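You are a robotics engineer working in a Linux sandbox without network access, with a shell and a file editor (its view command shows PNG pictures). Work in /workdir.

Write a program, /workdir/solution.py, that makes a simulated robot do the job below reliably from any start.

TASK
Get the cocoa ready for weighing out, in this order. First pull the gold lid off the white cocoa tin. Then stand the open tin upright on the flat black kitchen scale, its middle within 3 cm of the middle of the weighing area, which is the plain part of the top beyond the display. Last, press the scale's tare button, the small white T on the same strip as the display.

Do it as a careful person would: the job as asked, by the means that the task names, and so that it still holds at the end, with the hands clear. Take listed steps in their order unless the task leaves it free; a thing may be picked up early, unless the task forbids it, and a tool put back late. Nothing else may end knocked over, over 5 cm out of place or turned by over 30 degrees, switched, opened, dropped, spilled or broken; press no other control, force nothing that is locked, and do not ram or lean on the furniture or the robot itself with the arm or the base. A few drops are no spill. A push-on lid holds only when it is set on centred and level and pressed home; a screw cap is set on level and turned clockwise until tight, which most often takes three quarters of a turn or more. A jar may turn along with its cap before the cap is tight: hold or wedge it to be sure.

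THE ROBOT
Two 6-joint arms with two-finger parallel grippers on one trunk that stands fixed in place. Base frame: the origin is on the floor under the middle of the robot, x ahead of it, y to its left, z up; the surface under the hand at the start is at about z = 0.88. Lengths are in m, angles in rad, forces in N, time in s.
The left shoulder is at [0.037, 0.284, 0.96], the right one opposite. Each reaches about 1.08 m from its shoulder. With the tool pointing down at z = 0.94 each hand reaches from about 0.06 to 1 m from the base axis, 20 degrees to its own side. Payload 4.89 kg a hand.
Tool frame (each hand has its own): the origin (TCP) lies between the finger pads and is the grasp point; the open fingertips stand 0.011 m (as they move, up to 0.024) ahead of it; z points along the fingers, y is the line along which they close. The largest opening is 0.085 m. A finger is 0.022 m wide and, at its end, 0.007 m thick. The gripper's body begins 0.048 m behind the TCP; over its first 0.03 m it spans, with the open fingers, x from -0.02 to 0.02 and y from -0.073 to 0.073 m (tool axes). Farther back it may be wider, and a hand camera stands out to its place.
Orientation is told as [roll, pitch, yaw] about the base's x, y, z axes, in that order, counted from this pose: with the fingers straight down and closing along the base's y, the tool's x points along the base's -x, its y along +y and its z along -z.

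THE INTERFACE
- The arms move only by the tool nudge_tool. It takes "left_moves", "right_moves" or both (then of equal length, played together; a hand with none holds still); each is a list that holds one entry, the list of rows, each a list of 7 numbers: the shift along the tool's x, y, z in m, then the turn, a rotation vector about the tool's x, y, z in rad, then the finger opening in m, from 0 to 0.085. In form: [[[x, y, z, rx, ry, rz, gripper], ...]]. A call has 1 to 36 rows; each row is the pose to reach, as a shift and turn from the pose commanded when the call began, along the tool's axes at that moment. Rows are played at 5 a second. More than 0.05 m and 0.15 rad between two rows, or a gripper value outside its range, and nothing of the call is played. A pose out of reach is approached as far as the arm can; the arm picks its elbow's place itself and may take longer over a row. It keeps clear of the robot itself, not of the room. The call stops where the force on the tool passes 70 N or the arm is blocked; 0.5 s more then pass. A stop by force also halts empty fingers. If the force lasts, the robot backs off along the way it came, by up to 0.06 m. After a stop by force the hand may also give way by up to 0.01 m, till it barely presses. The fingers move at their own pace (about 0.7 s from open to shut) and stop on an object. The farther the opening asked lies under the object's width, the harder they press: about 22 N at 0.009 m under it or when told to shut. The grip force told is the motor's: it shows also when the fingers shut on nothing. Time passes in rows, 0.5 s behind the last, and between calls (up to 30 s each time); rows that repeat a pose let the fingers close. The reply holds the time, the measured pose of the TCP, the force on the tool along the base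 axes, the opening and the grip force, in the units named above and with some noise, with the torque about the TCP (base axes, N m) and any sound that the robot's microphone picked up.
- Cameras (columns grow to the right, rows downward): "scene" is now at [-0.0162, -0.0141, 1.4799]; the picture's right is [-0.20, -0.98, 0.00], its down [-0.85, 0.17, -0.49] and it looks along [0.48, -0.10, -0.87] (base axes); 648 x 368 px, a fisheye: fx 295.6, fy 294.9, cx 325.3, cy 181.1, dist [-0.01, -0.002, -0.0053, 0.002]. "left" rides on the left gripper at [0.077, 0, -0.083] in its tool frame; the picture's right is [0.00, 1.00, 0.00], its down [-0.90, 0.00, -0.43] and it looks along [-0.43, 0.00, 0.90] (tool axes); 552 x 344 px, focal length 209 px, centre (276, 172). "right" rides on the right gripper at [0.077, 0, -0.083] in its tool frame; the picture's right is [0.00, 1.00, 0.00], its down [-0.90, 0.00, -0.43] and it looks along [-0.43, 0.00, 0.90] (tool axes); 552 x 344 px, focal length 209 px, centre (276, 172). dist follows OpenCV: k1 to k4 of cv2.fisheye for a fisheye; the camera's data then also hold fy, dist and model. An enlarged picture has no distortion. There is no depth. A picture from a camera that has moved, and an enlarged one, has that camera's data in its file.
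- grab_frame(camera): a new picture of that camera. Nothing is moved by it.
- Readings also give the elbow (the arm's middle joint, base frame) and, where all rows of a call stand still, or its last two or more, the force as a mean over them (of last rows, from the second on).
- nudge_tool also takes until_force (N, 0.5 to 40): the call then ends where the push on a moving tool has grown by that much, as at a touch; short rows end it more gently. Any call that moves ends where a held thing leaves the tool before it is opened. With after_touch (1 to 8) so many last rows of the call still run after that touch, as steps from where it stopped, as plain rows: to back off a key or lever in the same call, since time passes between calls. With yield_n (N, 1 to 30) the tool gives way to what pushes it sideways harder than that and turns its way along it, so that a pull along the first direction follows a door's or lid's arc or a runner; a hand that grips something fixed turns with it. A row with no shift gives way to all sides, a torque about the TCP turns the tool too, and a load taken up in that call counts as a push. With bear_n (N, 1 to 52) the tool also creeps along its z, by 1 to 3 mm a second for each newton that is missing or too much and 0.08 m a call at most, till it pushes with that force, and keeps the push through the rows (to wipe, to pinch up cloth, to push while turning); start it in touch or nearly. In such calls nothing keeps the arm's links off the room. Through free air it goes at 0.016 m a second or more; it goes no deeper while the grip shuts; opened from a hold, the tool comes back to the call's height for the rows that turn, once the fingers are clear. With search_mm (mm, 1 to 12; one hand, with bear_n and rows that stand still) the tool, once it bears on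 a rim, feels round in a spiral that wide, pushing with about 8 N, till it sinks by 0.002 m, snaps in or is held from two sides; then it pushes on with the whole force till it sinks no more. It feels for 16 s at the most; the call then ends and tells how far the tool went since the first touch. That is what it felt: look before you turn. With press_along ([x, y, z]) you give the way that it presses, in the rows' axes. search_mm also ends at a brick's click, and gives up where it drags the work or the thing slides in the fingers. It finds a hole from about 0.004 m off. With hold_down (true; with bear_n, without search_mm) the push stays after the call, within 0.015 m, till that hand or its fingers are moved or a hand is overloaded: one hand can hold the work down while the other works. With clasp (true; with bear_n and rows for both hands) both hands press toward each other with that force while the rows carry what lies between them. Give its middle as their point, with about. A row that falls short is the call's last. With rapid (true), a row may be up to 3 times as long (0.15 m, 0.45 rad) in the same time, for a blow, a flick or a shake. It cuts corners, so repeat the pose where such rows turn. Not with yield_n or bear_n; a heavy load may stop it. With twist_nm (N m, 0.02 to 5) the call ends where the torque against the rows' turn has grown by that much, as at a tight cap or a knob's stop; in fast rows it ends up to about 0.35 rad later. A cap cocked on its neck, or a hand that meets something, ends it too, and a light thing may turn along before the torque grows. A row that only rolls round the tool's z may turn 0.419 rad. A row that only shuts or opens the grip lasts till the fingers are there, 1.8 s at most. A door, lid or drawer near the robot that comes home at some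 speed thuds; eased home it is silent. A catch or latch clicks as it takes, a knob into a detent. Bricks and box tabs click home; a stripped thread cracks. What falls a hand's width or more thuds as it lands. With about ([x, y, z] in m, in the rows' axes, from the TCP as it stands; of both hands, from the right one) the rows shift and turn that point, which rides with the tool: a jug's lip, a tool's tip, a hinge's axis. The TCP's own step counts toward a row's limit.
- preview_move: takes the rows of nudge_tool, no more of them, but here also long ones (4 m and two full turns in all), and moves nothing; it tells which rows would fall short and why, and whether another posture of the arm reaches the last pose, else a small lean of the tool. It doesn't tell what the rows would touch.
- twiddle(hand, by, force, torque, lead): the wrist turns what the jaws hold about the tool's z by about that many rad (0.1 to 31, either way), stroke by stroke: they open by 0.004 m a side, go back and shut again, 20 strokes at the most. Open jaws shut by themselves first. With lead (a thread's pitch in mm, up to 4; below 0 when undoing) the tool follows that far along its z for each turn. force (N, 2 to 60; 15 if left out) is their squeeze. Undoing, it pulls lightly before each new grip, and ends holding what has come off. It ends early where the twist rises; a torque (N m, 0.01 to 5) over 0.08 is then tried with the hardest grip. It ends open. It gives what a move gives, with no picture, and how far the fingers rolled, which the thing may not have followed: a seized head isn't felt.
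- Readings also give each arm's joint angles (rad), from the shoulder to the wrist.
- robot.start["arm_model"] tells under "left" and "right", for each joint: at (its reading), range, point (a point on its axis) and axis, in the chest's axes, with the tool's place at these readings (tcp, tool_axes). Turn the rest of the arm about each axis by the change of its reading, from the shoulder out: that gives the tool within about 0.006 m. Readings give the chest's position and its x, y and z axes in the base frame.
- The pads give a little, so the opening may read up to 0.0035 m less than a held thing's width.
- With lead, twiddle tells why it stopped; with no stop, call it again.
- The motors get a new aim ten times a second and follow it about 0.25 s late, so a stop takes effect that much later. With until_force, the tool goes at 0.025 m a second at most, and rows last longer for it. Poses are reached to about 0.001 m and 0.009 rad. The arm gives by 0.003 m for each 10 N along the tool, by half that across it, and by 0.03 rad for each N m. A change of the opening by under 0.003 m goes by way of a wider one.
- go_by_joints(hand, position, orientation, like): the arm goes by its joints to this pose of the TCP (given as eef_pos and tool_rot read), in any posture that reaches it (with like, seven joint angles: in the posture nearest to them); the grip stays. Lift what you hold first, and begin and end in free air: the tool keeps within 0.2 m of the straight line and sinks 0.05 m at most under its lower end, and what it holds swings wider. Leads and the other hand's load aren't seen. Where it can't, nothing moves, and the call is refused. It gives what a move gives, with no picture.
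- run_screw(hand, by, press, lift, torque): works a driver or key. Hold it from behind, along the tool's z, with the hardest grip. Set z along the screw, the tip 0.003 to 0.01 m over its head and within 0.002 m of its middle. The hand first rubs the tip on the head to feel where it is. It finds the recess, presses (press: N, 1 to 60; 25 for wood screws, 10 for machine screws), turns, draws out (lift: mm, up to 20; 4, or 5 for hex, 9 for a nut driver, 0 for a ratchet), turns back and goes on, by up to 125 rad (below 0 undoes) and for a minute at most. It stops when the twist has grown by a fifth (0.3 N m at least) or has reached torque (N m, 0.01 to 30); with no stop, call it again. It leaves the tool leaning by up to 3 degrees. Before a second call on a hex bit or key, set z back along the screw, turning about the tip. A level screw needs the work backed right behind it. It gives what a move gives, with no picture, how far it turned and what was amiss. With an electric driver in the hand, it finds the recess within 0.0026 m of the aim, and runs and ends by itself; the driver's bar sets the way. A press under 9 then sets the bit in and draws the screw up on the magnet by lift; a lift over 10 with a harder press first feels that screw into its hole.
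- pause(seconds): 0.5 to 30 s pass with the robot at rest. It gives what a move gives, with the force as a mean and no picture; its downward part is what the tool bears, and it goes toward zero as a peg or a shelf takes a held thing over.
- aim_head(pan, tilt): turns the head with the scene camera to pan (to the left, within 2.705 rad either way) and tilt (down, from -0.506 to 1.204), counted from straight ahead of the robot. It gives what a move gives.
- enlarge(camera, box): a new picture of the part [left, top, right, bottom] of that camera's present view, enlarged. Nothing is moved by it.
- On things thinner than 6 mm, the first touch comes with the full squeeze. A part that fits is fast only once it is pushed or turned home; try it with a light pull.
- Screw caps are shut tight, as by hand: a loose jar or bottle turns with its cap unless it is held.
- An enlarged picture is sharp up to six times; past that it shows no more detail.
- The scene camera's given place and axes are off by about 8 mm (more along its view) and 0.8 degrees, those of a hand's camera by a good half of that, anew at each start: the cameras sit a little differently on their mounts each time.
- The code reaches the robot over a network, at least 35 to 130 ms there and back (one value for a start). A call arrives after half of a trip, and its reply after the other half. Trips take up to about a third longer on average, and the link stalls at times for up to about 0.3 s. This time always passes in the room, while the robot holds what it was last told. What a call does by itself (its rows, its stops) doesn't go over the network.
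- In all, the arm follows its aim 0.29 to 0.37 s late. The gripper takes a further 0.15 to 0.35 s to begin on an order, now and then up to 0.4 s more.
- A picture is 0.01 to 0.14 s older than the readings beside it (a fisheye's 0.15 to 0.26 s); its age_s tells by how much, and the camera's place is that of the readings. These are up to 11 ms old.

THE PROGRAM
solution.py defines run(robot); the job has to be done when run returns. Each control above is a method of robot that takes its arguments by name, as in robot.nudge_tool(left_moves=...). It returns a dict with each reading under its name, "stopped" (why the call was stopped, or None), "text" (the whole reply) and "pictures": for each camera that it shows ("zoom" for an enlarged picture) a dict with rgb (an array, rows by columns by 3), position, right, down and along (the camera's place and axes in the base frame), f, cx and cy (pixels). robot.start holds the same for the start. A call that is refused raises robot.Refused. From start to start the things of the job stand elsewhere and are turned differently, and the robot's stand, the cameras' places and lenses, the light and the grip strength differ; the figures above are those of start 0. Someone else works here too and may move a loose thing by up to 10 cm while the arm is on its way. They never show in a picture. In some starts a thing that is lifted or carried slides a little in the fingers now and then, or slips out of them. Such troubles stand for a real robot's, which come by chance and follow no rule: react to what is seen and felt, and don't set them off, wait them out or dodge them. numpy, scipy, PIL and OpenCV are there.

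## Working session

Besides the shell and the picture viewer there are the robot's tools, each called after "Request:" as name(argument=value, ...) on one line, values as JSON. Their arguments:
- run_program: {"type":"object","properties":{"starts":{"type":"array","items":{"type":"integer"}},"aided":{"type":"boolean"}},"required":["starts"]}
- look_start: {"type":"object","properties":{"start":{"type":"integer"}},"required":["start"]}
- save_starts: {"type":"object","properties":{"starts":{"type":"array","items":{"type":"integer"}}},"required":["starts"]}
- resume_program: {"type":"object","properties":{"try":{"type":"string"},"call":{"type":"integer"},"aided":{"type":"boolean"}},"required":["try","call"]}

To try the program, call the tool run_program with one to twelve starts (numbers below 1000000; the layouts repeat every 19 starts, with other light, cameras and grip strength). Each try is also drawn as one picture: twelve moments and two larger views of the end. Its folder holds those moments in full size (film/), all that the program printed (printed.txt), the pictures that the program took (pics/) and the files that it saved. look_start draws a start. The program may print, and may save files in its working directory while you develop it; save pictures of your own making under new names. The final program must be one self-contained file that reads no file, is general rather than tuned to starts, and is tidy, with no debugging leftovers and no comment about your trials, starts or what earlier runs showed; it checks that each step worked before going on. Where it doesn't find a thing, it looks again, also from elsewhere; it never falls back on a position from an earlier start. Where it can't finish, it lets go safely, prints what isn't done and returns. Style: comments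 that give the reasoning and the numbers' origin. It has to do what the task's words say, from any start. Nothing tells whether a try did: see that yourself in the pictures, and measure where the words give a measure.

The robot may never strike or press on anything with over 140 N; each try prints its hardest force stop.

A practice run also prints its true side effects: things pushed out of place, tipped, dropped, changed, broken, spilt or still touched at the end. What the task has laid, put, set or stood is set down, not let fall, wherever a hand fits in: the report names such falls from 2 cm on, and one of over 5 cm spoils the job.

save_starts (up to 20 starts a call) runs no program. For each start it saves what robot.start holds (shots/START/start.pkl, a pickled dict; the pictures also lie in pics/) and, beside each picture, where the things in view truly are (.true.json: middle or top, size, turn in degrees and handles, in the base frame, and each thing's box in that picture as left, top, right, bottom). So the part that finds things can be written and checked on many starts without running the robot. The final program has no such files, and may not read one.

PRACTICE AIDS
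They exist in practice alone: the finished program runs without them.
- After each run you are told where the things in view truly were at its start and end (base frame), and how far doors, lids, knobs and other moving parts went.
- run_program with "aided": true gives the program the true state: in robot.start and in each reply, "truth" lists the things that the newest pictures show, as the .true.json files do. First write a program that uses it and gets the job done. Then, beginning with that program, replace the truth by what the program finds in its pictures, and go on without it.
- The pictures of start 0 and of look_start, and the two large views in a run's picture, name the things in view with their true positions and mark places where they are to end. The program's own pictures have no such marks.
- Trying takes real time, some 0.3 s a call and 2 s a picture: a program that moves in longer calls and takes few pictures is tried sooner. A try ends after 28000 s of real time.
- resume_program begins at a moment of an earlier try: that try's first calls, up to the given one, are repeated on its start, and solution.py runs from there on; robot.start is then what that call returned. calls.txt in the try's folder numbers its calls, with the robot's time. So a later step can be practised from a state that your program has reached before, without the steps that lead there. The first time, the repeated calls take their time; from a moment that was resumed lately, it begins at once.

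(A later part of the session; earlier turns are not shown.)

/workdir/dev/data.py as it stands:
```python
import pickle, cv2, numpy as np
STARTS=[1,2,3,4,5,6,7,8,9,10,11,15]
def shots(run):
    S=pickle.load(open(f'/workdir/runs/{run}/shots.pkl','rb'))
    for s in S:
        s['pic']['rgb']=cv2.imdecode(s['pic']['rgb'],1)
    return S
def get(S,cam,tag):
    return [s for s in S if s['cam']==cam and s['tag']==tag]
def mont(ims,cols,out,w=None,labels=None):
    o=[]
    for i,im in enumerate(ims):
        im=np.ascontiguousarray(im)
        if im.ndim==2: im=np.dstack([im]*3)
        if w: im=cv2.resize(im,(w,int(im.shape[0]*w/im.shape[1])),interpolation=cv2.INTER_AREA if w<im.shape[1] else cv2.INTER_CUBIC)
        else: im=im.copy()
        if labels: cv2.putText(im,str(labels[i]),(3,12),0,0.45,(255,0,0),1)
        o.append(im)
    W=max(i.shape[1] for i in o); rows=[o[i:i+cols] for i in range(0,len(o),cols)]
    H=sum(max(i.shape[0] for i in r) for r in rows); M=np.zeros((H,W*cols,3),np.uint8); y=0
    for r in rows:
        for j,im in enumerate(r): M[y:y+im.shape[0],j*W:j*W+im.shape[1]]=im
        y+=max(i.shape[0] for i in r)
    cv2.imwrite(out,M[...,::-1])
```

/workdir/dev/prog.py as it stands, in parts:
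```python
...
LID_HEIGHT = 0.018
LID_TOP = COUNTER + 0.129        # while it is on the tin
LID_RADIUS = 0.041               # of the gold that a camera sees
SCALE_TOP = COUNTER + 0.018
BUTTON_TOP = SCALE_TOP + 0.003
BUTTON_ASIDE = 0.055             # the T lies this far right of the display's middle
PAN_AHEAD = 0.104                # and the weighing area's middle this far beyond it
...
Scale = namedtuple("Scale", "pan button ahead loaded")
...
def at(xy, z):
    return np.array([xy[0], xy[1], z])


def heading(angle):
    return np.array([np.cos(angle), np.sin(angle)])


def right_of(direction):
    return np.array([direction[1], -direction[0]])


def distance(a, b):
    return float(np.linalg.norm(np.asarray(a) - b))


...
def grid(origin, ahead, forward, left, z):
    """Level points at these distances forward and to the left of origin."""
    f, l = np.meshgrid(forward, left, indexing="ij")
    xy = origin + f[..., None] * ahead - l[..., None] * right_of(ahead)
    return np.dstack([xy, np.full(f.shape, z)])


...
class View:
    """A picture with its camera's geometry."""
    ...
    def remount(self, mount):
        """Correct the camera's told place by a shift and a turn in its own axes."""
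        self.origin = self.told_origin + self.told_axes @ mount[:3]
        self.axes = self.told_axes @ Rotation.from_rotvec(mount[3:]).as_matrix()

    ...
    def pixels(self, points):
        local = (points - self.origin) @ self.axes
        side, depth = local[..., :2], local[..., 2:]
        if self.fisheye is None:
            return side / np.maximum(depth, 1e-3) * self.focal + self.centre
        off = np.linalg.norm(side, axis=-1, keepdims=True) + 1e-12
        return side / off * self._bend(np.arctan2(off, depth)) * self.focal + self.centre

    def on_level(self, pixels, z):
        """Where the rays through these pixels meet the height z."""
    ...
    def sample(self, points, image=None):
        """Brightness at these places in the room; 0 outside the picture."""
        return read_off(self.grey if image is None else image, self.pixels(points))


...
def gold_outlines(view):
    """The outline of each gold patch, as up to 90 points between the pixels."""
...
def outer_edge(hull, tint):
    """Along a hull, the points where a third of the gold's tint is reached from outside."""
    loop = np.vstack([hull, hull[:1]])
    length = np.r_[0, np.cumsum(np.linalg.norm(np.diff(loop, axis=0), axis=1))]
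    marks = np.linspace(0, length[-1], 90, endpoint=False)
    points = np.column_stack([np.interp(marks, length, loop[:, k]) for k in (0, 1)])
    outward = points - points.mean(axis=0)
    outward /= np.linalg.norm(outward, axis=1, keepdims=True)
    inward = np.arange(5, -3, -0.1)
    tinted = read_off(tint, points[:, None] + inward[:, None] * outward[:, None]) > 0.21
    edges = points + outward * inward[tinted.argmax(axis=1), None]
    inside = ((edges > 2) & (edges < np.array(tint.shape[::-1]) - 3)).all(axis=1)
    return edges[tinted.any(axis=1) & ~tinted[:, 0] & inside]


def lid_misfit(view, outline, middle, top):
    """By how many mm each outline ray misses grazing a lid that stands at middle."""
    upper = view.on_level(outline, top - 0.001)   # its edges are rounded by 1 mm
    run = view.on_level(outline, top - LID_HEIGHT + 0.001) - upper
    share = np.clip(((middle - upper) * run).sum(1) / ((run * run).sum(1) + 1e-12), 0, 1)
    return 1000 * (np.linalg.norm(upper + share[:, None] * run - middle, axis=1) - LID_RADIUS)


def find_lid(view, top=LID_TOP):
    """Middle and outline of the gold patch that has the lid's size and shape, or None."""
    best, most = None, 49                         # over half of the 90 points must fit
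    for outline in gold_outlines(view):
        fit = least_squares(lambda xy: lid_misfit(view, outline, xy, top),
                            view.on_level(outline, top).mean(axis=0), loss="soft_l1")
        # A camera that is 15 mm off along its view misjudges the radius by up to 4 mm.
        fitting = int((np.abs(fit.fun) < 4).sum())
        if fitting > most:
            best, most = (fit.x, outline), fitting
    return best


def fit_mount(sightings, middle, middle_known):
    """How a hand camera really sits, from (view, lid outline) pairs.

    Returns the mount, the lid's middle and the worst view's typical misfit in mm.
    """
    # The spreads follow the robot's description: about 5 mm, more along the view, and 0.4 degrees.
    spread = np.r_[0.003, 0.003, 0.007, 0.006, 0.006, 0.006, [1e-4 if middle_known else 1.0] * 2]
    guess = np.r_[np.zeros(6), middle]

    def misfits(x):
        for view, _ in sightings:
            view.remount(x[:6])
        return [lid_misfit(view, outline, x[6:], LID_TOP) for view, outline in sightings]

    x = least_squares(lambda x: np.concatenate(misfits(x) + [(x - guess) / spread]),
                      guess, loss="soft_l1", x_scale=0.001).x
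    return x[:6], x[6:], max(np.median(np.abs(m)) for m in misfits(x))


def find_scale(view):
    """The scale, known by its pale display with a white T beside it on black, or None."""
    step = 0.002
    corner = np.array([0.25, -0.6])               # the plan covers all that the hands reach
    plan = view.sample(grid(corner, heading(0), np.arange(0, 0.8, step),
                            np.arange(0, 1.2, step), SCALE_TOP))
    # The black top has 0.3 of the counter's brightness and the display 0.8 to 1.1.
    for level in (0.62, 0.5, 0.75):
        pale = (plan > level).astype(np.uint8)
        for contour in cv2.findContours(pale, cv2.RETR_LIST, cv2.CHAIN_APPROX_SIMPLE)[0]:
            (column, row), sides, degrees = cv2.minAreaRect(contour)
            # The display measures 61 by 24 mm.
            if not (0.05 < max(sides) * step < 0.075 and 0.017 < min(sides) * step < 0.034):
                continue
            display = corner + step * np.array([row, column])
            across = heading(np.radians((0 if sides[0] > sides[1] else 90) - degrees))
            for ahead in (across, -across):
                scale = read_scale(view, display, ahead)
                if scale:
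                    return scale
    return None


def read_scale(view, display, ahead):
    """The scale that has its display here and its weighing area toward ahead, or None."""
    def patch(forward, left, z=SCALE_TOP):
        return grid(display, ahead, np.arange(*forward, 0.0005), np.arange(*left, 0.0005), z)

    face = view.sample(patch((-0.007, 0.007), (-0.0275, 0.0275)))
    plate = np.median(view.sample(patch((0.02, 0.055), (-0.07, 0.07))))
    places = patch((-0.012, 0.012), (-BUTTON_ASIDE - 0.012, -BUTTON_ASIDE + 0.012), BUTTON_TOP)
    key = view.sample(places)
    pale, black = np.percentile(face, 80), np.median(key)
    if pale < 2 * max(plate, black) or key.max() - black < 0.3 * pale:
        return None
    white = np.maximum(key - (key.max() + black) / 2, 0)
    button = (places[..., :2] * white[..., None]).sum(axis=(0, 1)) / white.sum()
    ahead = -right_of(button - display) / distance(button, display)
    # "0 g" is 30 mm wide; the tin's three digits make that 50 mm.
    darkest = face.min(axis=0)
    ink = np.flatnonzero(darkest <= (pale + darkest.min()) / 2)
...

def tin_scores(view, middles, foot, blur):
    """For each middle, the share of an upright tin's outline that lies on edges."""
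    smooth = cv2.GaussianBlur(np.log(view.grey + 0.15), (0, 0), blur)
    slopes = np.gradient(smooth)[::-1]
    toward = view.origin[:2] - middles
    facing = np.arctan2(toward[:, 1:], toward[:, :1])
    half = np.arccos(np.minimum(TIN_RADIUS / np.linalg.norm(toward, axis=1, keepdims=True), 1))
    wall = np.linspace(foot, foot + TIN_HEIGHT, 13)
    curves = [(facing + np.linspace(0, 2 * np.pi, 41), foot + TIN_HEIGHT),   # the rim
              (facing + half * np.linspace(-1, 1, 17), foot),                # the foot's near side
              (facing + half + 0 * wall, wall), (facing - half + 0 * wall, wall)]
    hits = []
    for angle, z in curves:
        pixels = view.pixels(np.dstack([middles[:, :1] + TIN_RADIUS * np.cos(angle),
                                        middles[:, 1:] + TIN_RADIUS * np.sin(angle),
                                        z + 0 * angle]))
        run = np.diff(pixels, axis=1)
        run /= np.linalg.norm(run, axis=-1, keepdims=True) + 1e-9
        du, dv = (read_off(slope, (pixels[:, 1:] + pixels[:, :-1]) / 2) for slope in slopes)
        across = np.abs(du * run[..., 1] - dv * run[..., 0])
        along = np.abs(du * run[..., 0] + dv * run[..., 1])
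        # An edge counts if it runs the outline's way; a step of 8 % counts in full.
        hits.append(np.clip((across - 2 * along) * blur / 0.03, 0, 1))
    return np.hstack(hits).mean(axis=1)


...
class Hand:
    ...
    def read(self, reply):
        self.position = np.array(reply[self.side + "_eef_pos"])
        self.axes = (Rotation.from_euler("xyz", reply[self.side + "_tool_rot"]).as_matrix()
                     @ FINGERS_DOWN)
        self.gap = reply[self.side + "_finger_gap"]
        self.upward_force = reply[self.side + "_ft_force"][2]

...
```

View /tmp/a.png

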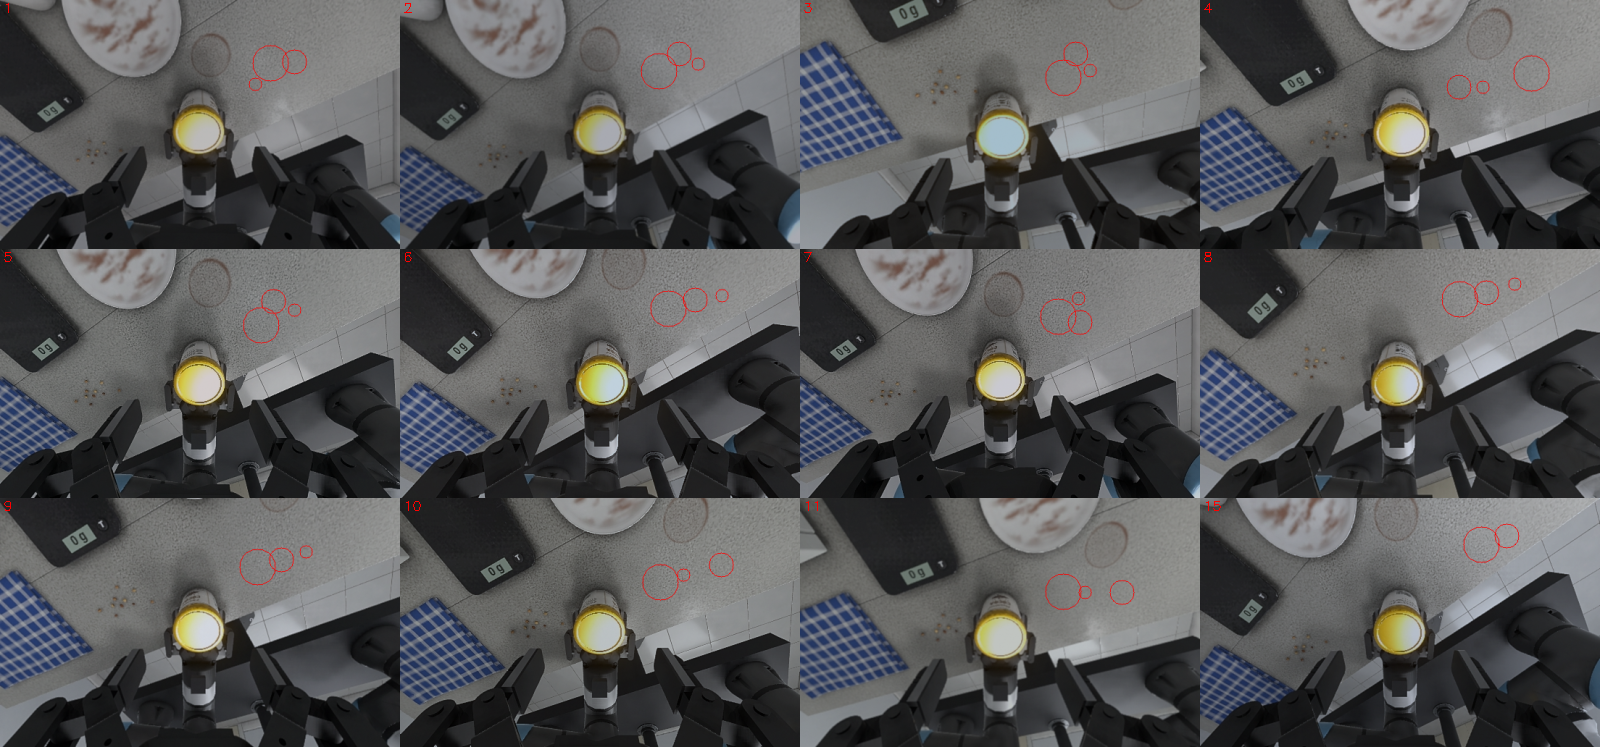

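```bash
cd /workdir/dev && cat > t8.py <<'EOF'
from data import *; from prog import *
import prog
D={}
for k in STARTS:
    S=shots(f'008_start{k}'); sg=[]
    for s in get(S,'right','cal'):
        v=View(s['pic'],np.zeros(6)); r=find_lid(v); sg.append((v,r[1]))
    t=S[0]['truth']; ex=[]
    for tag in ('cal','scale','carry','placed','over button'):
        for s in get(S,'right',tag)[:1]:
            v=View(s['pic'],np.zeros(6)); sc=find_scale(v)
            ex.append((v,v.pixels(at(sc.button,BUTTON_TOP))[None],tag))
    D[k]=(sg,np.array(t['lid']['centre'][:2]),np.array(t['kitchen scale tare button']['centre'][:2]),ex)
def mis(v,o,mid,R,zt,zb,bleed):
    n=o-o.mean(0); n/=np.linalg.norm(n,axis=1,keepdims=True); o=o-bleed*n
    u=v.on_level(o,zt); run=v.on_level(o,zb)-u
    sh=np.clip(((mid-u)*run).sum(1)/((run*run).sum(1)+1e-12),0,1)
    return 1000*(np.linalg.norm(u+sh[:,None]*run-mid,axis=1)-R)
def res(x):
    out=[]
    for i,(k,(sg,lid,btn,ex)) in enumerate(D.items()):
        y=x[3+9*i:12+9*i]
        for v,o in sg: v.remount(y[:6]); out.append(0.4*mis(v,o,lid+y[6:8],*x[:3],y[8]*1000))
        for v,p,_ in ex: v.remount(y[:6]); out.append((v.on_level(p,BUTTON_TOP)[0]-btn)/0.0015)
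        out.append(y/[.003,.003,.007,.006,.006,.006,.001,.001,.001])
    return np.concatenate(out)
x=least_squares(res,np.r_[.0408,1.008,.992,np.zeros(108)],loss='soft_l1',x_scale=.001,max_nfev=15).x
np.set_printoptions(precision=1,suppress=True,linewidth=150); print(x[:3]*1000); Y=x[3:].reshape(-1,9)*1000; print(Y); print(Y.mean(0),Y.std(0))
for w,bs,b0 in((1,1e-3,Y[:,8].mean()),(0.4,0.3,Y[:,8].mean()),(0.25,0.3,Y[:,8].mean()),(0.15,0.3,Y[:,8].mean())):
    E=[]
    for k,(sg,lid,btn,ex) in D.items():
        def f(y):
            for v,o in sg: v.remount(y[:6])
            return np.concatenate([w*mis(v,o,y[6:8],*x[:3],y[8]) for v,o in sg]+[y[:6]/[.003,.003,.007,.006,.006,.006],[(y[8]-b0)/bs]])
        y=least_squares(f,np.r_[np.zeros(6),lid+.003,b0],loss='soft_l1',x_scale=[.001]*8+[.1]).x
        e=[distance(y[6:8],lid)]
        for v,p,tag in ex: v.remount(y[:6]); e.append(distance(v.on_level(p,BUTTON_TOP)[0],btn))
        if len(e)==6: E.append(e)
    print(w,bs,np.mean(E,0)*1000,np.max(E,0)*1000)
EOF
time python t8.py
```

```text
Traceback (most recent call last):
  File "/workdir/dev/t8.py", line 13, in <module>
    D[k]=(sg,np.array(t['lid']['centre'][:2]),np.array(t['kitchen scale tare button']['centre'][:2]),ex)
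                                                       ~^^^^^^^^^^^^^^^^^^^^^^^^^^^^^
KeyError: 'kitchen scale tare button'

real	0m4.447s
user	0m4.301s
sys	0m0.363s
```

```bash
cd /workdir/dev && sed -i "s/np.array(t\['kitchen scale tare button'\]\['centre'\]\[:2\])/np.array(S[-1]['truth']['kitchen scale tare button']['centre'][:2])/" t8.py && time python t8.py
```

```text
[  40.1 1005.   989.4]
[[ 0.4  3.1 -0.1  2.3  0.8 -3.9  0.5  0.6 -0. ]
 [-0.1  0.5 -1.2  0.9  6.5  2.5  0.9 -0.6 -0. ]
 [-6.3 -3.7  5.2  0.9  1.4 -2.4  1.1 -0.3  0.1]
 [ 0.7 -0.  17.9 -5.2 -3.9  7.5 -0.6  0.7  0.3]
 [ 2.2  1.3  2.2  3.   4.1 -4.3  0.4 -0.8  0.3]
 [-2.9  1.   3.3  0.9  0.9  2.  -0.8 -0.4  0.3]
 [-1.1  1.7 -5.6 -3.7  2.1  4.8 -0.6  0.6  0.2]
 [ 1.9 -4.1  1.5  0.1 -1.8  5.1 -0.5  0.4  0.2]
 [ 0.9  0.4 -1.4  1.   4.7  0.6  0.8 -0.6  0.1]
 [ 1.1  1.4  4.3  5.3 -5.   6.1  0.5  0.7  0.2]
 [-1.4 -5.7  3.4  7.3  5.7 -1.   0.5 -0.5  0. ]
 [ 0.4 -0.1  0.9  3.5  3.5  4.4 -0.3 -1.   0.3]]
[-0.3 -0.3  2.5  1.4  1.6  1.8  0.2 -0.1  0.2] [2.2 2.6 5.4 3.3 3.5 3.8 0.6 0.6 0.1]
1 0.001 [1.1 1.5 1.4 1.5 1.2 1.3] [1.4 2.4 1.8 2.  1.4 1.8]
0.4 0.3 [1.1 1.7 1.6 1.9 1.2 1.2] [1.3 2.5 2.1 2.6 1.6 1.4]
0.25 0.3 [1.1 1.8 1.6 1.9 1.2 1.3] [1.3 2.7 2.1 2.5 1.7 1.5]
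0.15 0.3 [1.1 1.9 1.6 2.  1.3 1.3] [1.3 3.  2.1 2.4 1.7 1.6]
real	0m10.352s
user	0m11.360s
sys	0m0.338s
```

```bash
cd /workdir/dev && python - <<'EOF'
s=open('prog.py').read()
s=s.replace("LID_RADIUS = 0.041               # of the gold that a camera sees","LID_RADIUS = 0.040               # of the gold band that makes its outline in a picture,\nLID_BAND = (0.004, 0.0195)       # which runs this far under the rounded top")
s=s.replace('''    upper = view.on_level(outline, top - 0.001)   # its edges are rounded by 1 mm
    run = view.on_level(outline, top - LID_HEIGHT + 0.001) - upper
''','''    upper = view.on_level(outline, top - LID_BAND[0])
    run = view.on_level(outline, top - LID_BAND[1]) - upper
''')
s=s.replace('''    edges = points + outward * inward[tinted.argmax(axis=1), None]
''','''    edges = points + outward * (inward[tinted.argmax(axis=1), None] - 0.2)   # blur adds 0.2 px
''')
open('prog.py','w').write(s)
EOF
python t6.py; cd .. && cat dev/prog.py dev/wrap.py > solution.py
```

```text
1 scene 14 18 cal 1.1 0.16 [0.2, 0.5, 0.7, 1.1, 0.8] [(2, False), (1, False), (1, True), (81, False)]
2 scene 3 7 cal 1.3 0.23 [1.2, 1.2, 1.6, 1.5, 1.2] [(4, False), (4, False), (2, True), (1, False)]
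3 scene 11 11 cal 1.5 0.36 [1.3, 1.2, 1.1, 0.9, 1.4] [(4, False), (4, False), (1, True), (3, False)]Traceback (most recent call last):
  File "/workdir/dev/t6.py", line 9, in <module>
    v=View(s['pic'],np.zeros(6)); r=find_lid(v); sg.append((v,r[1]))
                                                              ~^^^
TypeError: 'NoneType' object is not subscriptable
```

Request:
run_program(starts=[101,102], aided=true)

```text
start 101: the program ran to its end; ended at 143 s after 82 calls; force stops 0; side effects: none; picture: runs/012_start101/film.png
truly, at the start (base frame, m): cocoa tin middle [0.419, -0.096, 0.943], turned 13.0 degrees; kitchen scale pan top [0.718, 0.135, 0.898], turned -90.0 degrees; kitchen scale tare button middle [0.614, 0.08, 0.899], slid to -0.0 (shut 0.0, open 0.002); microwave power dial middle [0.691, 0.326, 1.074], turned to 180.0 degrees (shut 0.0, open 180.0); lid middle [0.419, -0.096, 1.0], turned 13.0 degrees; microwave timer dial middle [0.691, 0.326, 0.977], turned to 0.0 degrees (shut 0.0, open 300.0); mug middle [0.68, -0.3, 0.927], turned 180.0 degrees; used plate middle [0.67, -0.125, 0.89], turned -90.0 degrees; kitchen scale middle [0.7, 0.135, 0.889], turned -90.0 degrees; tea towel middle [0.513, 0.47, 0.883], its own corners [[0.399, 0.303, 0.881], [0.404, 0.305, 0.883], [0.403, 0.311, 0.884], [0.403, 0.316, 0.886]], 27% lying open; teapot lid middle [0.875, -0.194, 1.009], turned -90.0 degrees; worn sponge middle [0.782, -0.315, 0.892]; dish brush middle [0.728, -0.405, 0.9], turned 0.0 degrees; microwave door middle [0.718, 0.556, 1.021], turned to 0.0 degrees (shut 0.0, open 100.0); top drawer middle [0.562, -0.149, 0.761], slid to 0.0 (shut 0.0, open 0.475); used cup middle [0.795, -0.005, 0.92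], turned 70.0 degrees
truly, at the end (base frame, m): cocoa tin middle [0.719, 0.138, 0.961], turned 27.0 degrees; kitchen scale pan top [0.718, 0.135, 0.898], turned -90.0 degrees; kitchen scale tare button middle [0.614, 0.08, 0.899], slid to -0.0 (shut 0.0, open 0.002); microwave power dial middle [0.691, 0.326, 1.074], turned to 180.0 degrees (shut 0.0, open 180.0); microwave timer dial middle [0.691, 0.326, 0.977], turned to 0.0 degrees (shut 0.0, open 300.0); crumb middle [0.486, 0.208, 0.883], turned -75.0 degrees; used plate middle [0.67, -0.125, 0.89], turned -90.0 degrees; crumb middle [0.483, 0.172, 0.883], turned -4.0 degrees; tea towel middle [0.513, 0.47, 0.883], its own corners [[0.399, 0.303, 0.881], [0.404, 0.305, 0.883], [0.403, 0.311, 0.884], [0.403, 0.316, 0.886]], 27% lying open; crumb middle [0.494, 0.158, 0.883], turned -23.0 degrees; crumb middle [0.474, 0.154, 0.882], turned 20.0 degrees; crumb middle [0.482, 0.139, 0.883], turned -66.0 degrees; used cup middle [0.795, -0.005, 0.92], turned 70.0 degrees; mug middle [0.68, -0.3, 0.927], turned 180.0 degrees; crumb middle [0.492, 0.107, 0.882], turned 77.0 degrees; teapot lid middle [0.875, -0.194, 1.009], turned -90.0 degrees
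truly, parts that move: kitchen scale tare button slides from 0 (shut) to 2 (open) mm: -0 at the start, -0 to 1.5 on the way, -0 at the end; microwave power dial turns from 0 (shut) to 180 (open) degrees: 180 at the start, 180 to 180 on the way, 180 at the end; microwave timer dial turns from 0 (shut) to 300 (open) degrees: 0 at the start, 0 to 0 on the way, 0 at the end; microwave door turns from 0 (shut) to 100 (open) degrees: 0 at the start, 0 to 0 on the way, 0 at the end; top drawer slides from 0 (shut) to 475 (open) mm: 0 at the start, 0 to 0 on the way, 0 at the end; dial turns from 0 (shut) to 355 (open) degrees: 0 at the start, 0 to 0 on the way, 0 at the end; microwave turntable turns from 0 (shut) to 90 (open) degrees: 0 at the start, 0 to 0 on the way, 0 at the end; second drawer slides from 0 (shut) to 475 (open) mm: 0 at the start, 0 to 0 on the way, 0 at the end
Done: the open tin stands on the scale, and the scale is tared.

start 102: the program ran to its end; ended at 132 s after 66 calls; force stops 0; side effects: used cup was pushed out of place; picture: runs/012_start102/film.png
truly, at the start (base frame, m): cocoa tin middle [0.533, -0.113, 0.943], turned 99.0 degrees; kitchen scale pan top [0.818, 0.185, 0.898], turned -90.0 degrees; kitchen scale tare button middle [0.714, 0.13, 0.899], slid to -0.0 (shut 0.0, open 0.002); lid middle [0.533, -0.113, 1.0], turned 99.0 degrees; mug middle [0.78, -0.25, 0.927], turned 180.0 degrees; used plate middle [0.77, -0.075, 0.89], turned -90.0 degrees; microwave power dial middle [0.791, 0.376, 1.074], turned to 180.0 degrees (shut 0.0, open 180.0); worn sponge middle [0.882, -0.265, 0.892]; dish brush middle [0.828, -0.355, 0.9], turned 0.0 degrees; microwave timer dial middle [0.791, 0.376, 0.977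], turned to 0.0 degrees (shut 0.0, open 300.0); top drawer middle [0.662, -0.099, 0.761], slid to 0.0 (shut 0.0, open 0.475); teapot lid middle [0.975, -0.144, 1.009], turned -90.0 degrees; used cup middle [0.895, 0.045, 0.92], turned 70.0 degrees; teapot middle [0.975, -0.14, 0.939], turned -90.0 degrees
truly, at the end (base frame, m): cocoa tin middle [0.872, 0.013, 0.952], turned 162.0 degrees; kitchen scale pan top [0.818, 0.185, 0.898], turned -90.0 degrees; kitchen scale tare button middle [0.714, 0.13, 0.899], slid to -0.0 (shut 0.0, open 0.002); used plate middle [0.77, -0.075, 0.89], turned -90.0 degrees; kitchen scale middle [0.8, 0.185, 0.889], turned -90.0 degrees; used cup middle [0.935, -0.033, 0.92], turned 101.0 degrees; kettle lid middle [1.051, 0.114, 1.095], turned to -0.0 degrees (shut 0.0, open 82.0); teapot lid middle [0.981, -0.148, 1.009], turned -100.0 degrees; crumb middle [0.592, 0.157, 0.882], turned 77.0 degrees; crumb middle [0.614, 0.187, 0.882], turned 83.0 degrees; mug middle [0.78, -0.25, 0.927], turned 180.0 degrees; kettle middle [1.05, 0.086, 0.994], turned -90.0 degrees; teapot middle [0.982, -0.145, 0.939], turned -100.0 degrees; crumb middle [0.582, 0.189, 0.883], turned -66.0 degrees; crumb middle [0.594, 0.208, 0.883], turned -23.0 degrees; crumb middle [0.574, 0.204, 0.882], turned 20.0 degrees
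truly, parts that move: kitchen scale tare button slides from 0 (shut) to 2 (open) mm: -0 at the start, -0 to -0 on the way, -0 at the end; microwave power dial turns from 0 (shut) to 180 (open) degrees: 180 at the start, 180 to 180 on the way, 180 at the end; microwave timer dial turns from 0 (shut) to 300 (open) degrees: 0 at the start, 0 to 0 on the way, 0 at the end; top drawer slides from 0 (shut) to 475 (open) mm: 0 at the start, 0 to 0 on the way, 0 at the end; microwave door turns from 0 (shut) to 100 (open) degrees: 0 at the start, 0 to 0 on the way, 0 at the end; second drawer slides from 0 (shut) to 475 (open) mm: 0 at the start, 0 to 0 on the way, 0 at the end; kettle lid turns from 0 (shut) to 82 (open) degrees: -0 at the start, -0 to -0 on the way, -0 at the end
Not done: stand the tin on the scale, press the tare button. Reason: the tin could not be set down on the scale.
```

```bash
cd /workdir && grep -n -E "find_|fit_|free_|LOOK" runs/012_start102/log.txt | cut -c1-190 | tail -32; echo; grep -v -E "^ |LOOK" runs/012_start102/log.txt | tail -14 | cut -c1-220
```

```text
5:     find_scale [[0.801, 0.1838], [0.6969, 0.1294], [1.0, -0.0021], False]
8:9 LOOK 1 scene measure_tin/search/look_from_head [('cocoa', [0.533, -0.113, 0.943], 0), ('lid', [0.533, -0.113, 1.0], 0), ('kitch', [0.8, 0.185, 0.889], 0)]
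9:     find_lid ([0.5231, -0.1116], 90)
11:11 LOOK 2 right hold_closed_tin/measure_tin/look [('cocoa', [0.533, -0.113, 0.943], 0), ('lid', [0.533, -0.113, 1.0], 0), ('kitch', [0.8, 0.185, 0.889], 0)]
12:     find_lid ([0.5288, -0.1167], 90)
14:13 LOOK 3 right hold_closed_tin/measure_tin/look [('cocoa', [0.533, -0.113, 0.943], 0), ('lid', [0.533, -0.113, 1.0], 0), ('kitch', [0.8, 0.185, 0.889], 0)]
15:     find_lid ([0.5345, -0.1152], 90)
17:15 LOOK 4 right hold_closed_tin/measure_tin/look [('cocoa', [0.533, -0.113, 0.943], 0), ('lid', [0.533, -0.113, 1.0], 0), ('kitch', [0.8, 0.185, 0.889], 0)]
18:     find_lid ([0.5372, -0.1136], 90)
19:     fit_mount [[0.0015, 0.0012, 0.0077, 0.0012, 0.0039, 0.0025], [0.5323, -0.1138], 0.1671]
21:17 LOOK 5 right hold_closed_tin/measure_tin/look [('cocoa', [0.533, -0.113, 0.943], 0), ('lid', [0.533, -0.113, 1.0], 0), ('kitch', [0.8, 0.185, 0.889], 0)]
22:     find_lid ([0.5323, -0.1142], 90)
24:19 LOOK 6 right hold_closed_tin/tin_stays/look [('cocoa', [0.533, -0.113, 0.943], 0), ('lid', [0.533, -0.113, 1.0], 0)]
25:     find_lid ([0.5322, -0.1141], 90)
26:20 LOOK 7 left _run_code/hold_closed_tin/look [('cocoa', [0.533, -0.113, 0.943], 0), ('lid', [0.533, -0.113, 1.0], 0)]
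27:     find_lid ([0.5316, -0.1144], 90)
28:     fit_mount [[-0.0005, -0.0038, 0.0046, -0.0177, -0.0008, 0.0005], [0.5323, -0.1138], 0.2162]
31:23 LOOK 8 right reach_round_tin/tin_stays/look [('cocoa', [0.533, -0.113, 0.943], 0), ('lid', [0.533, -0.113, 1.0], 0), ('kitch', [0.8, 0.185, 0.889], 0)]
32:     find_lid ([0.5322, -0.1141], 90)
34:25 LOOK 9 right reach_round_tin/tin_stays/look [('cocoa', [0.533, -0.113, 0.943], 0), ('lid', [0.533, -0.113, 1.0], 0), ('kitch', [0.8, 0.185, 0.889], 0)]
35:     find_lid ([0.5319, -0.1137], 90)
38:28 r 43.7 pull_lid/find_room_for_lid/move [0.5458, -0.2798, 1.1994] F [0.7, 0.5, 0.1] gap 0.085 0.0 
39:29 LOOK 10 right pull_lid/find_room_for_lid/look [('cocoa', [0.533, -0.114, 0.943], 0), ('lid', [0.533, -0.114, 1.0], 0), ('kitch', [0.8, 0.185, 0.889], 0)]
40:     free_spots [[0.5432, -0.2701], [0.587, -0.2984], [0.5149, -0.3139]]
57:46 LOOK 11 right _run_code/pull_lid/look [('cocoa', [0.533, -0.114, 0.943], 0), ('lid', [0.542, -0.269, 0.889], 0), ('kitch', [0.8, 0.185, 0.889], 0)]
58:     find_lid None
60:48 LOOK 12 right watch_scale/see_scale/look [('cocoa', [0.533, -0.114, 0.943], 0), ('lid', [0.542, -0.269, 0.889], 0)]
61:     find_scale [[0.8159, 0.1854], [0.7137, 0.1279], [0.9995, 0.0323], False]
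66:53 LOOK 13 right scale_is_at/see_scale/look [('cocoa', [0.615, 0.184, 0.981], 0), ('kitch', [0.8, 0.185, 0.889], 0), ('lid', [0.542, -0.269, 0.889], 0)]
67:     find_scale [[0.817, 0.1846], [0.7138, 0.1279], [0.9999, 0.0154], False]
69:55 LOOK 14 right scale_is_at/see_scale/look [('cocoa', [0.818, 0.184, 0.981], 0), ('kitch', [0.8, 0.185, 0.889], 0)]
70:     find_scale [[0.9824, -0.3511], [0.9672, -0.2318], [-0.3891, -0.9212], False]

51 l 92.4 stand_tin_on_scale/carry_tin/move [0.615, 0.1839, 0.9777] F [0.0, -1.0, -3.4] gap 0.0762 29.2 
52 l 93.9 carry_tin/check_tin_is_borne/load [0.615, 0.1838, 0.9777] F [-0.4, 0.0, -3.0] gap 0.0762 28.9 
54 l 103.4 stand_tin_on_scale/carry_tin/feel [0.8169, 0.1846, 0.9781] F [-0.3, -0.2, -3.2] gap 0.0762 28.9 
56 l 111.3 stand_tin_on_scale/carry_tin/feel [0.8669, 0.0239, 0.9777] F [-0.4, -0.7, -3.5] gap 0.0762 28.2 ['stopped in row 10 (left hand): the force on the tool changed']
57 l 113.1 carry_tin/rise/move [0.8672, 0.0244, 0.99] F [0.0, 0.1, -3.5] gap 0.0762 28.9 
58 l 114.9 stand_tin_on_scale/carry_tin/feel [0.8716, 0.0063, 0.9895] F [-0.2, -0.1, -2.8] gap 0.0762 28.7 ['stopped in row 2 (left hand): the force on the tool changed ']
59 l 116.7 carry_tin/rise/move [0.872, 0.0065, 1.0016] F [0.5, -1.0, -3.2] gap 0.0762 28.4 
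60 l 117.8 stand_tin_on_scale/carry_tin/feel [0.8724, 0.0041, 1.0014] F [0.7, 0.1, -2.9] gap 0.0762 28.5 ['stopped in row 1 (left hand): the force on the tool changed ']
61 l 119.6 carry_tin/rise/move [0.8729, 0.0044, 1.0158] F [0.4, -0.3, -2.6] gap 0.0762 28.4 
62 l 121.2 _run_code/let_go/load [0.8729, 0.0044, 1.0157] F [0.4, 0.0, -3.6] gap 0.0762 28.7 
63 l 125.2 _run_code/let_go/feel [0.873, 0.0046, 0.9591] F [-0.8, 0.1, -0.8] gap 0.0762 28.7 ['stopped in row 17 (left hand): the force on the tool changed']
64 l 126.8 let_go/let_go_of_tin/grip [0.873, 0.005, 0.9596] F [0.6, 1.7, -0.8] gap 0.085 0.0 
65 l 129.6 let_go/let_go_of_tin/move [0.7793, 0.0401, 0.9599] F [-0.3, 0.5, 0.5] gap 0.085 0.1 
66 l 131.5 let_go_of_tin/rise/move [0.7782, 0.0406, 1.0686] F [0.0, -0.7, 0.7] gap 0.085 0.3 
```

```bash
cd /workdir/dev && python - <<'EOF'
s=open('prog.py').read()
a=s.index('def find_lid'); b=s.index('def fit_mount')
s=s[:a]+'''def find_lid(view, top=LID_TOP):
    """Middle and outline of the gold patch that has the lid's size and shape, or None."""
    best, most = None, 49                         # over half of the 90 points must fit
    for outline in gold_outlines(view):
        fit = least_squares(lambda x: lid_misfit(view, outline, x[:2], top) - 1000 * x[2],
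                            [*view.on_level(outline, top).mean(axis=0), 0.0], loss="soft_l1")
        fitting = int((np.abs(fit.fun) < 2.5).sum())
        # From close by, a camera that is 25 mm off along its view gets the radius 7 mm wrong.
        if fitting > most and abs(fit.x[2]) < 0.007:
            best, most = (fit.x[:2], outline), fitting
    return best


'''+s[b:]
a=s.index('def find_scale'); b=s.index('def tin_scores')
s=s[:a]+'''def find_scale(view):
    """The scale, known by its pale green display with a white T beside it on black, or None."""
    step = 0.002
    corner = np.array([0.25, -0.6])               # the plan covers all that the hands reach
    plan = view.sample(grid(corner, heading(0), np.arange(0, 0.8, step),
                            np.arange(0, 1.2, step), SCALE_TOP))
    best, best_match = None, 0.8
    # The black top has 0.3 of the counter's brightness and the display 0.8 to 1.1.
    for level in (0.5, 0.62, 0.75):
        pale = (plan > level).astype(np.uint8)
        for contour in cv2.findContours(pale, cv2.RETR_LIST, cv2.CHAIN_APPROX_SIMPLE)[0]:
            (column, row), sides, degrees = cv2.minAreaRect(contour)
            if np.abs(np.sort(sides) * step - DISPLAY).max() > 0.009:
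                continue
            display = corner + step * np.array([row, column])
            across = heading(np.radians((0 if sides[0] > sides[1] else 90) - degrees))
            for ahead in (across, -across):
                match, scale = read_scale(view, display, ahead)
                if match > best_match:
                    best, best_match = scale, match
    return best


def read_scale(view, display, ahead):
    """How well a scale fits with its display here and its plate toward ahead, and that scale."""
    def patch(forward, left, z=SCALE_TOP):
        return grid(display, ahead, np.arange(*forward, 0.0005), np.arange(*left, 0.0005), z)

    # The strip must be pale in the display and black everywhere else.
    strip = patch((-0.02, 0.045), (-0.075, 0.075))
    offsets = np.abs((strip[..., :2] - display) @ np.column_stack([ahead, right_of(ahead)]))
    in_display = (offsets < DISPLAY / 2).all(axis=-1)
    seen = view.sample(strip)
    pale, black = np.percentile(seen[in_display], 80), np.median(seen[~in_display])
    red, green, blue = (view.sample(strip[in_display], view.rgb[..., k]).mean() for k in range(3))
    places = patch((-0.008, 0.008), (-BUTTON_ASIDE - 0.01, -BUTTON_ASIDE + 0.01), BUTTON_TOP)
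    key = view.sample(places) - black
    DBG.append((display,ahead,np.corrcoef(seen.ravel(), in_display.ravel())[0, 1],pale/black,green/((red+blue)/2),key.max()/pale,np.median(key)/pale,black))
    if pale < 2 * black or green < 1.04 * (red + blue) / 2 or key.max() < 0.2 * pale:
        return 0.0, None
    white = np.maximum(key - key.max() / 2, 0)
    button = (places[..., :2] * white[..., None]).sum(axis=(0, 1)) / white.sum()
    # "0 g" is 30 mm wide; the tin's three digits make that 50 mm.
    darkest = view.sample(patch((-0.007, 0.007), (-0.0275, 0.0275))).min(axis=0)
    loaded = np.ptp(np.flatnonzero(darkest <= (pale + darkest.min()) / 2)) * 0.0005 > 0.04
    # The line from the display to the T gives the turn more finely than the display's sides.
    turned = -right_of(button - display) / distance(button, display)
    match = np.corrcoef(seen.ravel(), in_display.ravel())[0, 1]
    return match, Scale(display + PAN_AHEAD * turned, button, turned, loaded)


'''+s[b:]
s=s.replace("BUTTON_ASIDE = 0.055 ","DISPLAY = np.array([0.024, 0.061])\nBUTTON_ASIDE = 0.055 ")
open('prog.py','w').write(s)
EOF
cat > t9.py <<'EOF'
from data import *; import prog; from prog import *
import warnings; warnings.simplefilter('ignore')
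T=[];F=[];bad=[];W=[]
for run in [f'008_start{k}' for k in STARTS]+['012_start101','012_start102']:
    S=shots(run); pan=np.array([s for s in S if 'kitchen scale pan' in s['truth']][0]['truth']['kitchen scale pan']['top'][:2])
    for s in S:
        if s['cam']=='left' or 'zoom' in s['tag']: continue
        prog.DBG=[]; v=View(s['pic'],np.zeros(6)); r=find_scale(v)
        for d in prog.DBG:
            near=distance(d[0],pan-(.104,0))<0.04
            (T if near and d[1][0]>.8 else W if near else F).append(d[2:])
        if r and distance(r.pan,pan)>0.04: bad.append((run,s['tag'],r))
        if not r and s['tag'] in('first','scale','carry','over','placed','pressed','over button','placed far') and not (s['cam']=='scene' and s['tag']=='scale'): bad.append((run,s['tag']))
np.set_printoptions(precision=2,suppress=True,linewidth=150)
for n,A in(('true',T),('flipped',W),('false',F)): print(n,len(A)); print(np.nanpercentile(A,[0,2,50,98,100],axis=0))
print(bad)
EOF
time python t9.py
```

```text
true 675
[[ 0.55  2.74  1.05  0.   -0.28  0.  ]
 [ 0.7   2.88  1.06  0.42 -0.28  0.  ]
 [ 0.86  3.4   1.07  1.05  0.02  0.3 ]
 [ 0.91   nan  1.09  1.55  0.13  0.37]
 [ 0.91   nan  1.09  1.66  0.34  0.39]]
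flipped 675
[[ 0.18  2.54  1.05 -0.34 -0.34  0.25]
 [ 0.37  2.66  1.06 -0.31 -0.32  0.27]
 [ 0.54  3.1   1.07  0.01 -0.02  0.33]
 [ 0.74  3.61  1.09  0.05  0.    0.4 ]
 [ 0.76  3.89  1.09  0.39  0.01  0.42]]
false 1330
[[-0.69  0.5   0.86 -0.94 -1.35  0.  ]
 [-0.6   0.71  0.88 -0.33 -0.75  0.17]
 [-0.19  1.05  0.99  0.19 -0.02  0.74]
 [ 0.63  5.66  1.34  1.26  0.72  1.09]
 [ 0.76   nan  1.44  2.03  1.57  1.25]]
[('008_start4', 'over'), ('008_start4', 'placed'), ('008_start4', 'over button'), ('008_start4', 'pressed'), ('008_start5', 'over'), ('008_start5', 'over button'), ('008_start7', 'over'), ('008_start7', 'placed'), ('008_start7', 'over button'), ('008_start7', 'pressed'), ('008_start10', 'over'), ('008_start10', 'placed'), ('008_start10', 'over button'), ('008_start15', 'over'), ('008_start15', 'over button')]
real	0m38.206s
user	0m36.168s
sys	0m1.261s
```

```bash
cd /workdir/dev && python - <<'EOF'
s=open('prog.py').read()
a=s.index('    # The strip must be pale in the display'); b=s.index('    # "0 g" is 30 mm wide')
s=s[:a]+'''    strip = patch((-0.02, 0.03), (-0.075, 0.075))
    offsets = np.abs((strip[..., :2] - display) @ np.column_stack([ahead, right_of(ahead)]))
    beyond = (offsets - DISPLAY / 2).max(axis=-1)
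    seen = view.sample(strip)
    face, around = seen[beyond < 0], seen[beyond > 0.004]
    pale, black = np.percentile(face, 80), np.median(around) + 1e-3
    red, green, blue = (view.sample(strip[beyond < 0], view.rgb[..., k]).mean() for k in range(3))
    places = patch((-0.008, 0.008), (-BUTTON_ASIDE - 0.01, -BUTTON_ASIDE + 0.01), BUTTON_TOP)
    key = view.sample(places) - black
    white = np.maximum(key - key.max() / 2, 0)
    # A display is evenly pale but for its digits, and all round it the strip is evenly black.
    match = min(np.mean(face > (pale + black) / 2) + 0.25, np.mean(np.abs(around / black - 1) < 0.5))
    DBG.append((display,ahead,match,np.mean(face > (pale + black) / 2),pale/black,green/((red+blue)/2),key.max()/pale,np.mean(white>0),black))
    greenish = 1.03 < 2 * green / (red + blue) < 1.2          # 1.07 on this display
    small_mark = key.max() > 0.3 * pale and np.mean(white > 0) < 0.35
    if not (pale > 2 * black and greenish and small_mark):
        return 0.0, None
    button = (places[..., :2] * white[..., None]).sum(axis=(0, 1)) / white.sum()
'''+s[b:]
s=s.replace("    match = np.corrcoef(seen.ravel(), in_display.ravel())[0, 1]\n","")
open('prog.py','w').write(s)
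EOF
sed -i "s/^print(bad)/print(bad); F=np.array(F); print(F[np.argsort(-F[:,0])[:8]])/" t9.py
time python t9.py
```

```text
true 675
[[   0.      0.52    2.73    1.05   -0.      0.      0.  ]
 [   0.5     0.71    2.9     1.06    0.42    0.03    0.22]
 [   0.98    0.85    3.42    1.07    1.05    0.13    0.3 ]
 [   0.99    0.97    4.62    1.09    1.56    0.28    0.37]
 [   0.99    1.   1039.29    1.09    1.67    0.32    0.39]]
flipped 675
[[ 0.5   0.48  2.67  1.05 -0.3   0.    0.23]
 [ 0.53  0.7   2.88  1.06 -0.28  0.    0.24]
 [ 0.84  0.84  3.35  1.07  0.03  0.12  0.31]
 [ 0.96  0.97  4.03  1.09  0.08  0.69  0.38]
 [ 0.97  1.    4.2   1.09  0.42  0.98  0.4 ]]
false 1330
[[   0.      0.      0.5     0.86   -0.91    0.      0.  ]
 [   0.26    0.03    0.71    0.88   -0.28    0.      0.18]
 [   0.46    0.22    1.04    0.99    0.2     0.11    0.75]
 [   0.93    0.91    5.56    1.34    1.23    1.      1.08]
 [   1.      0.99 1095.46    1.44    2.02    1.      1.2 ]]
[]
[[1.   0.91 1.5  1.   0.02 0.01 0.51]
 [1.   0.9  1.44 1.   0.24 0.12 0.53]
 [1.   0.97 1.21 1.01 0.13 0.84 0.63]
 [1.   0.95 1.19 1.01 0.13 0.73 0.65]
 [1.   0.95 1.16 1.   0.16 0.56 0.66]
 [1.   0.92 1.16 1.01 0.09 0.08 0.67]
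 [1.   0.81 1.44 0.98 0.22 0.15 0.53]
 [1.   0.93 1.16 1.01 0.04 0.06 0.66]]
real	0m35.666s
user	0m34.251s
sys	0m0.984s
```

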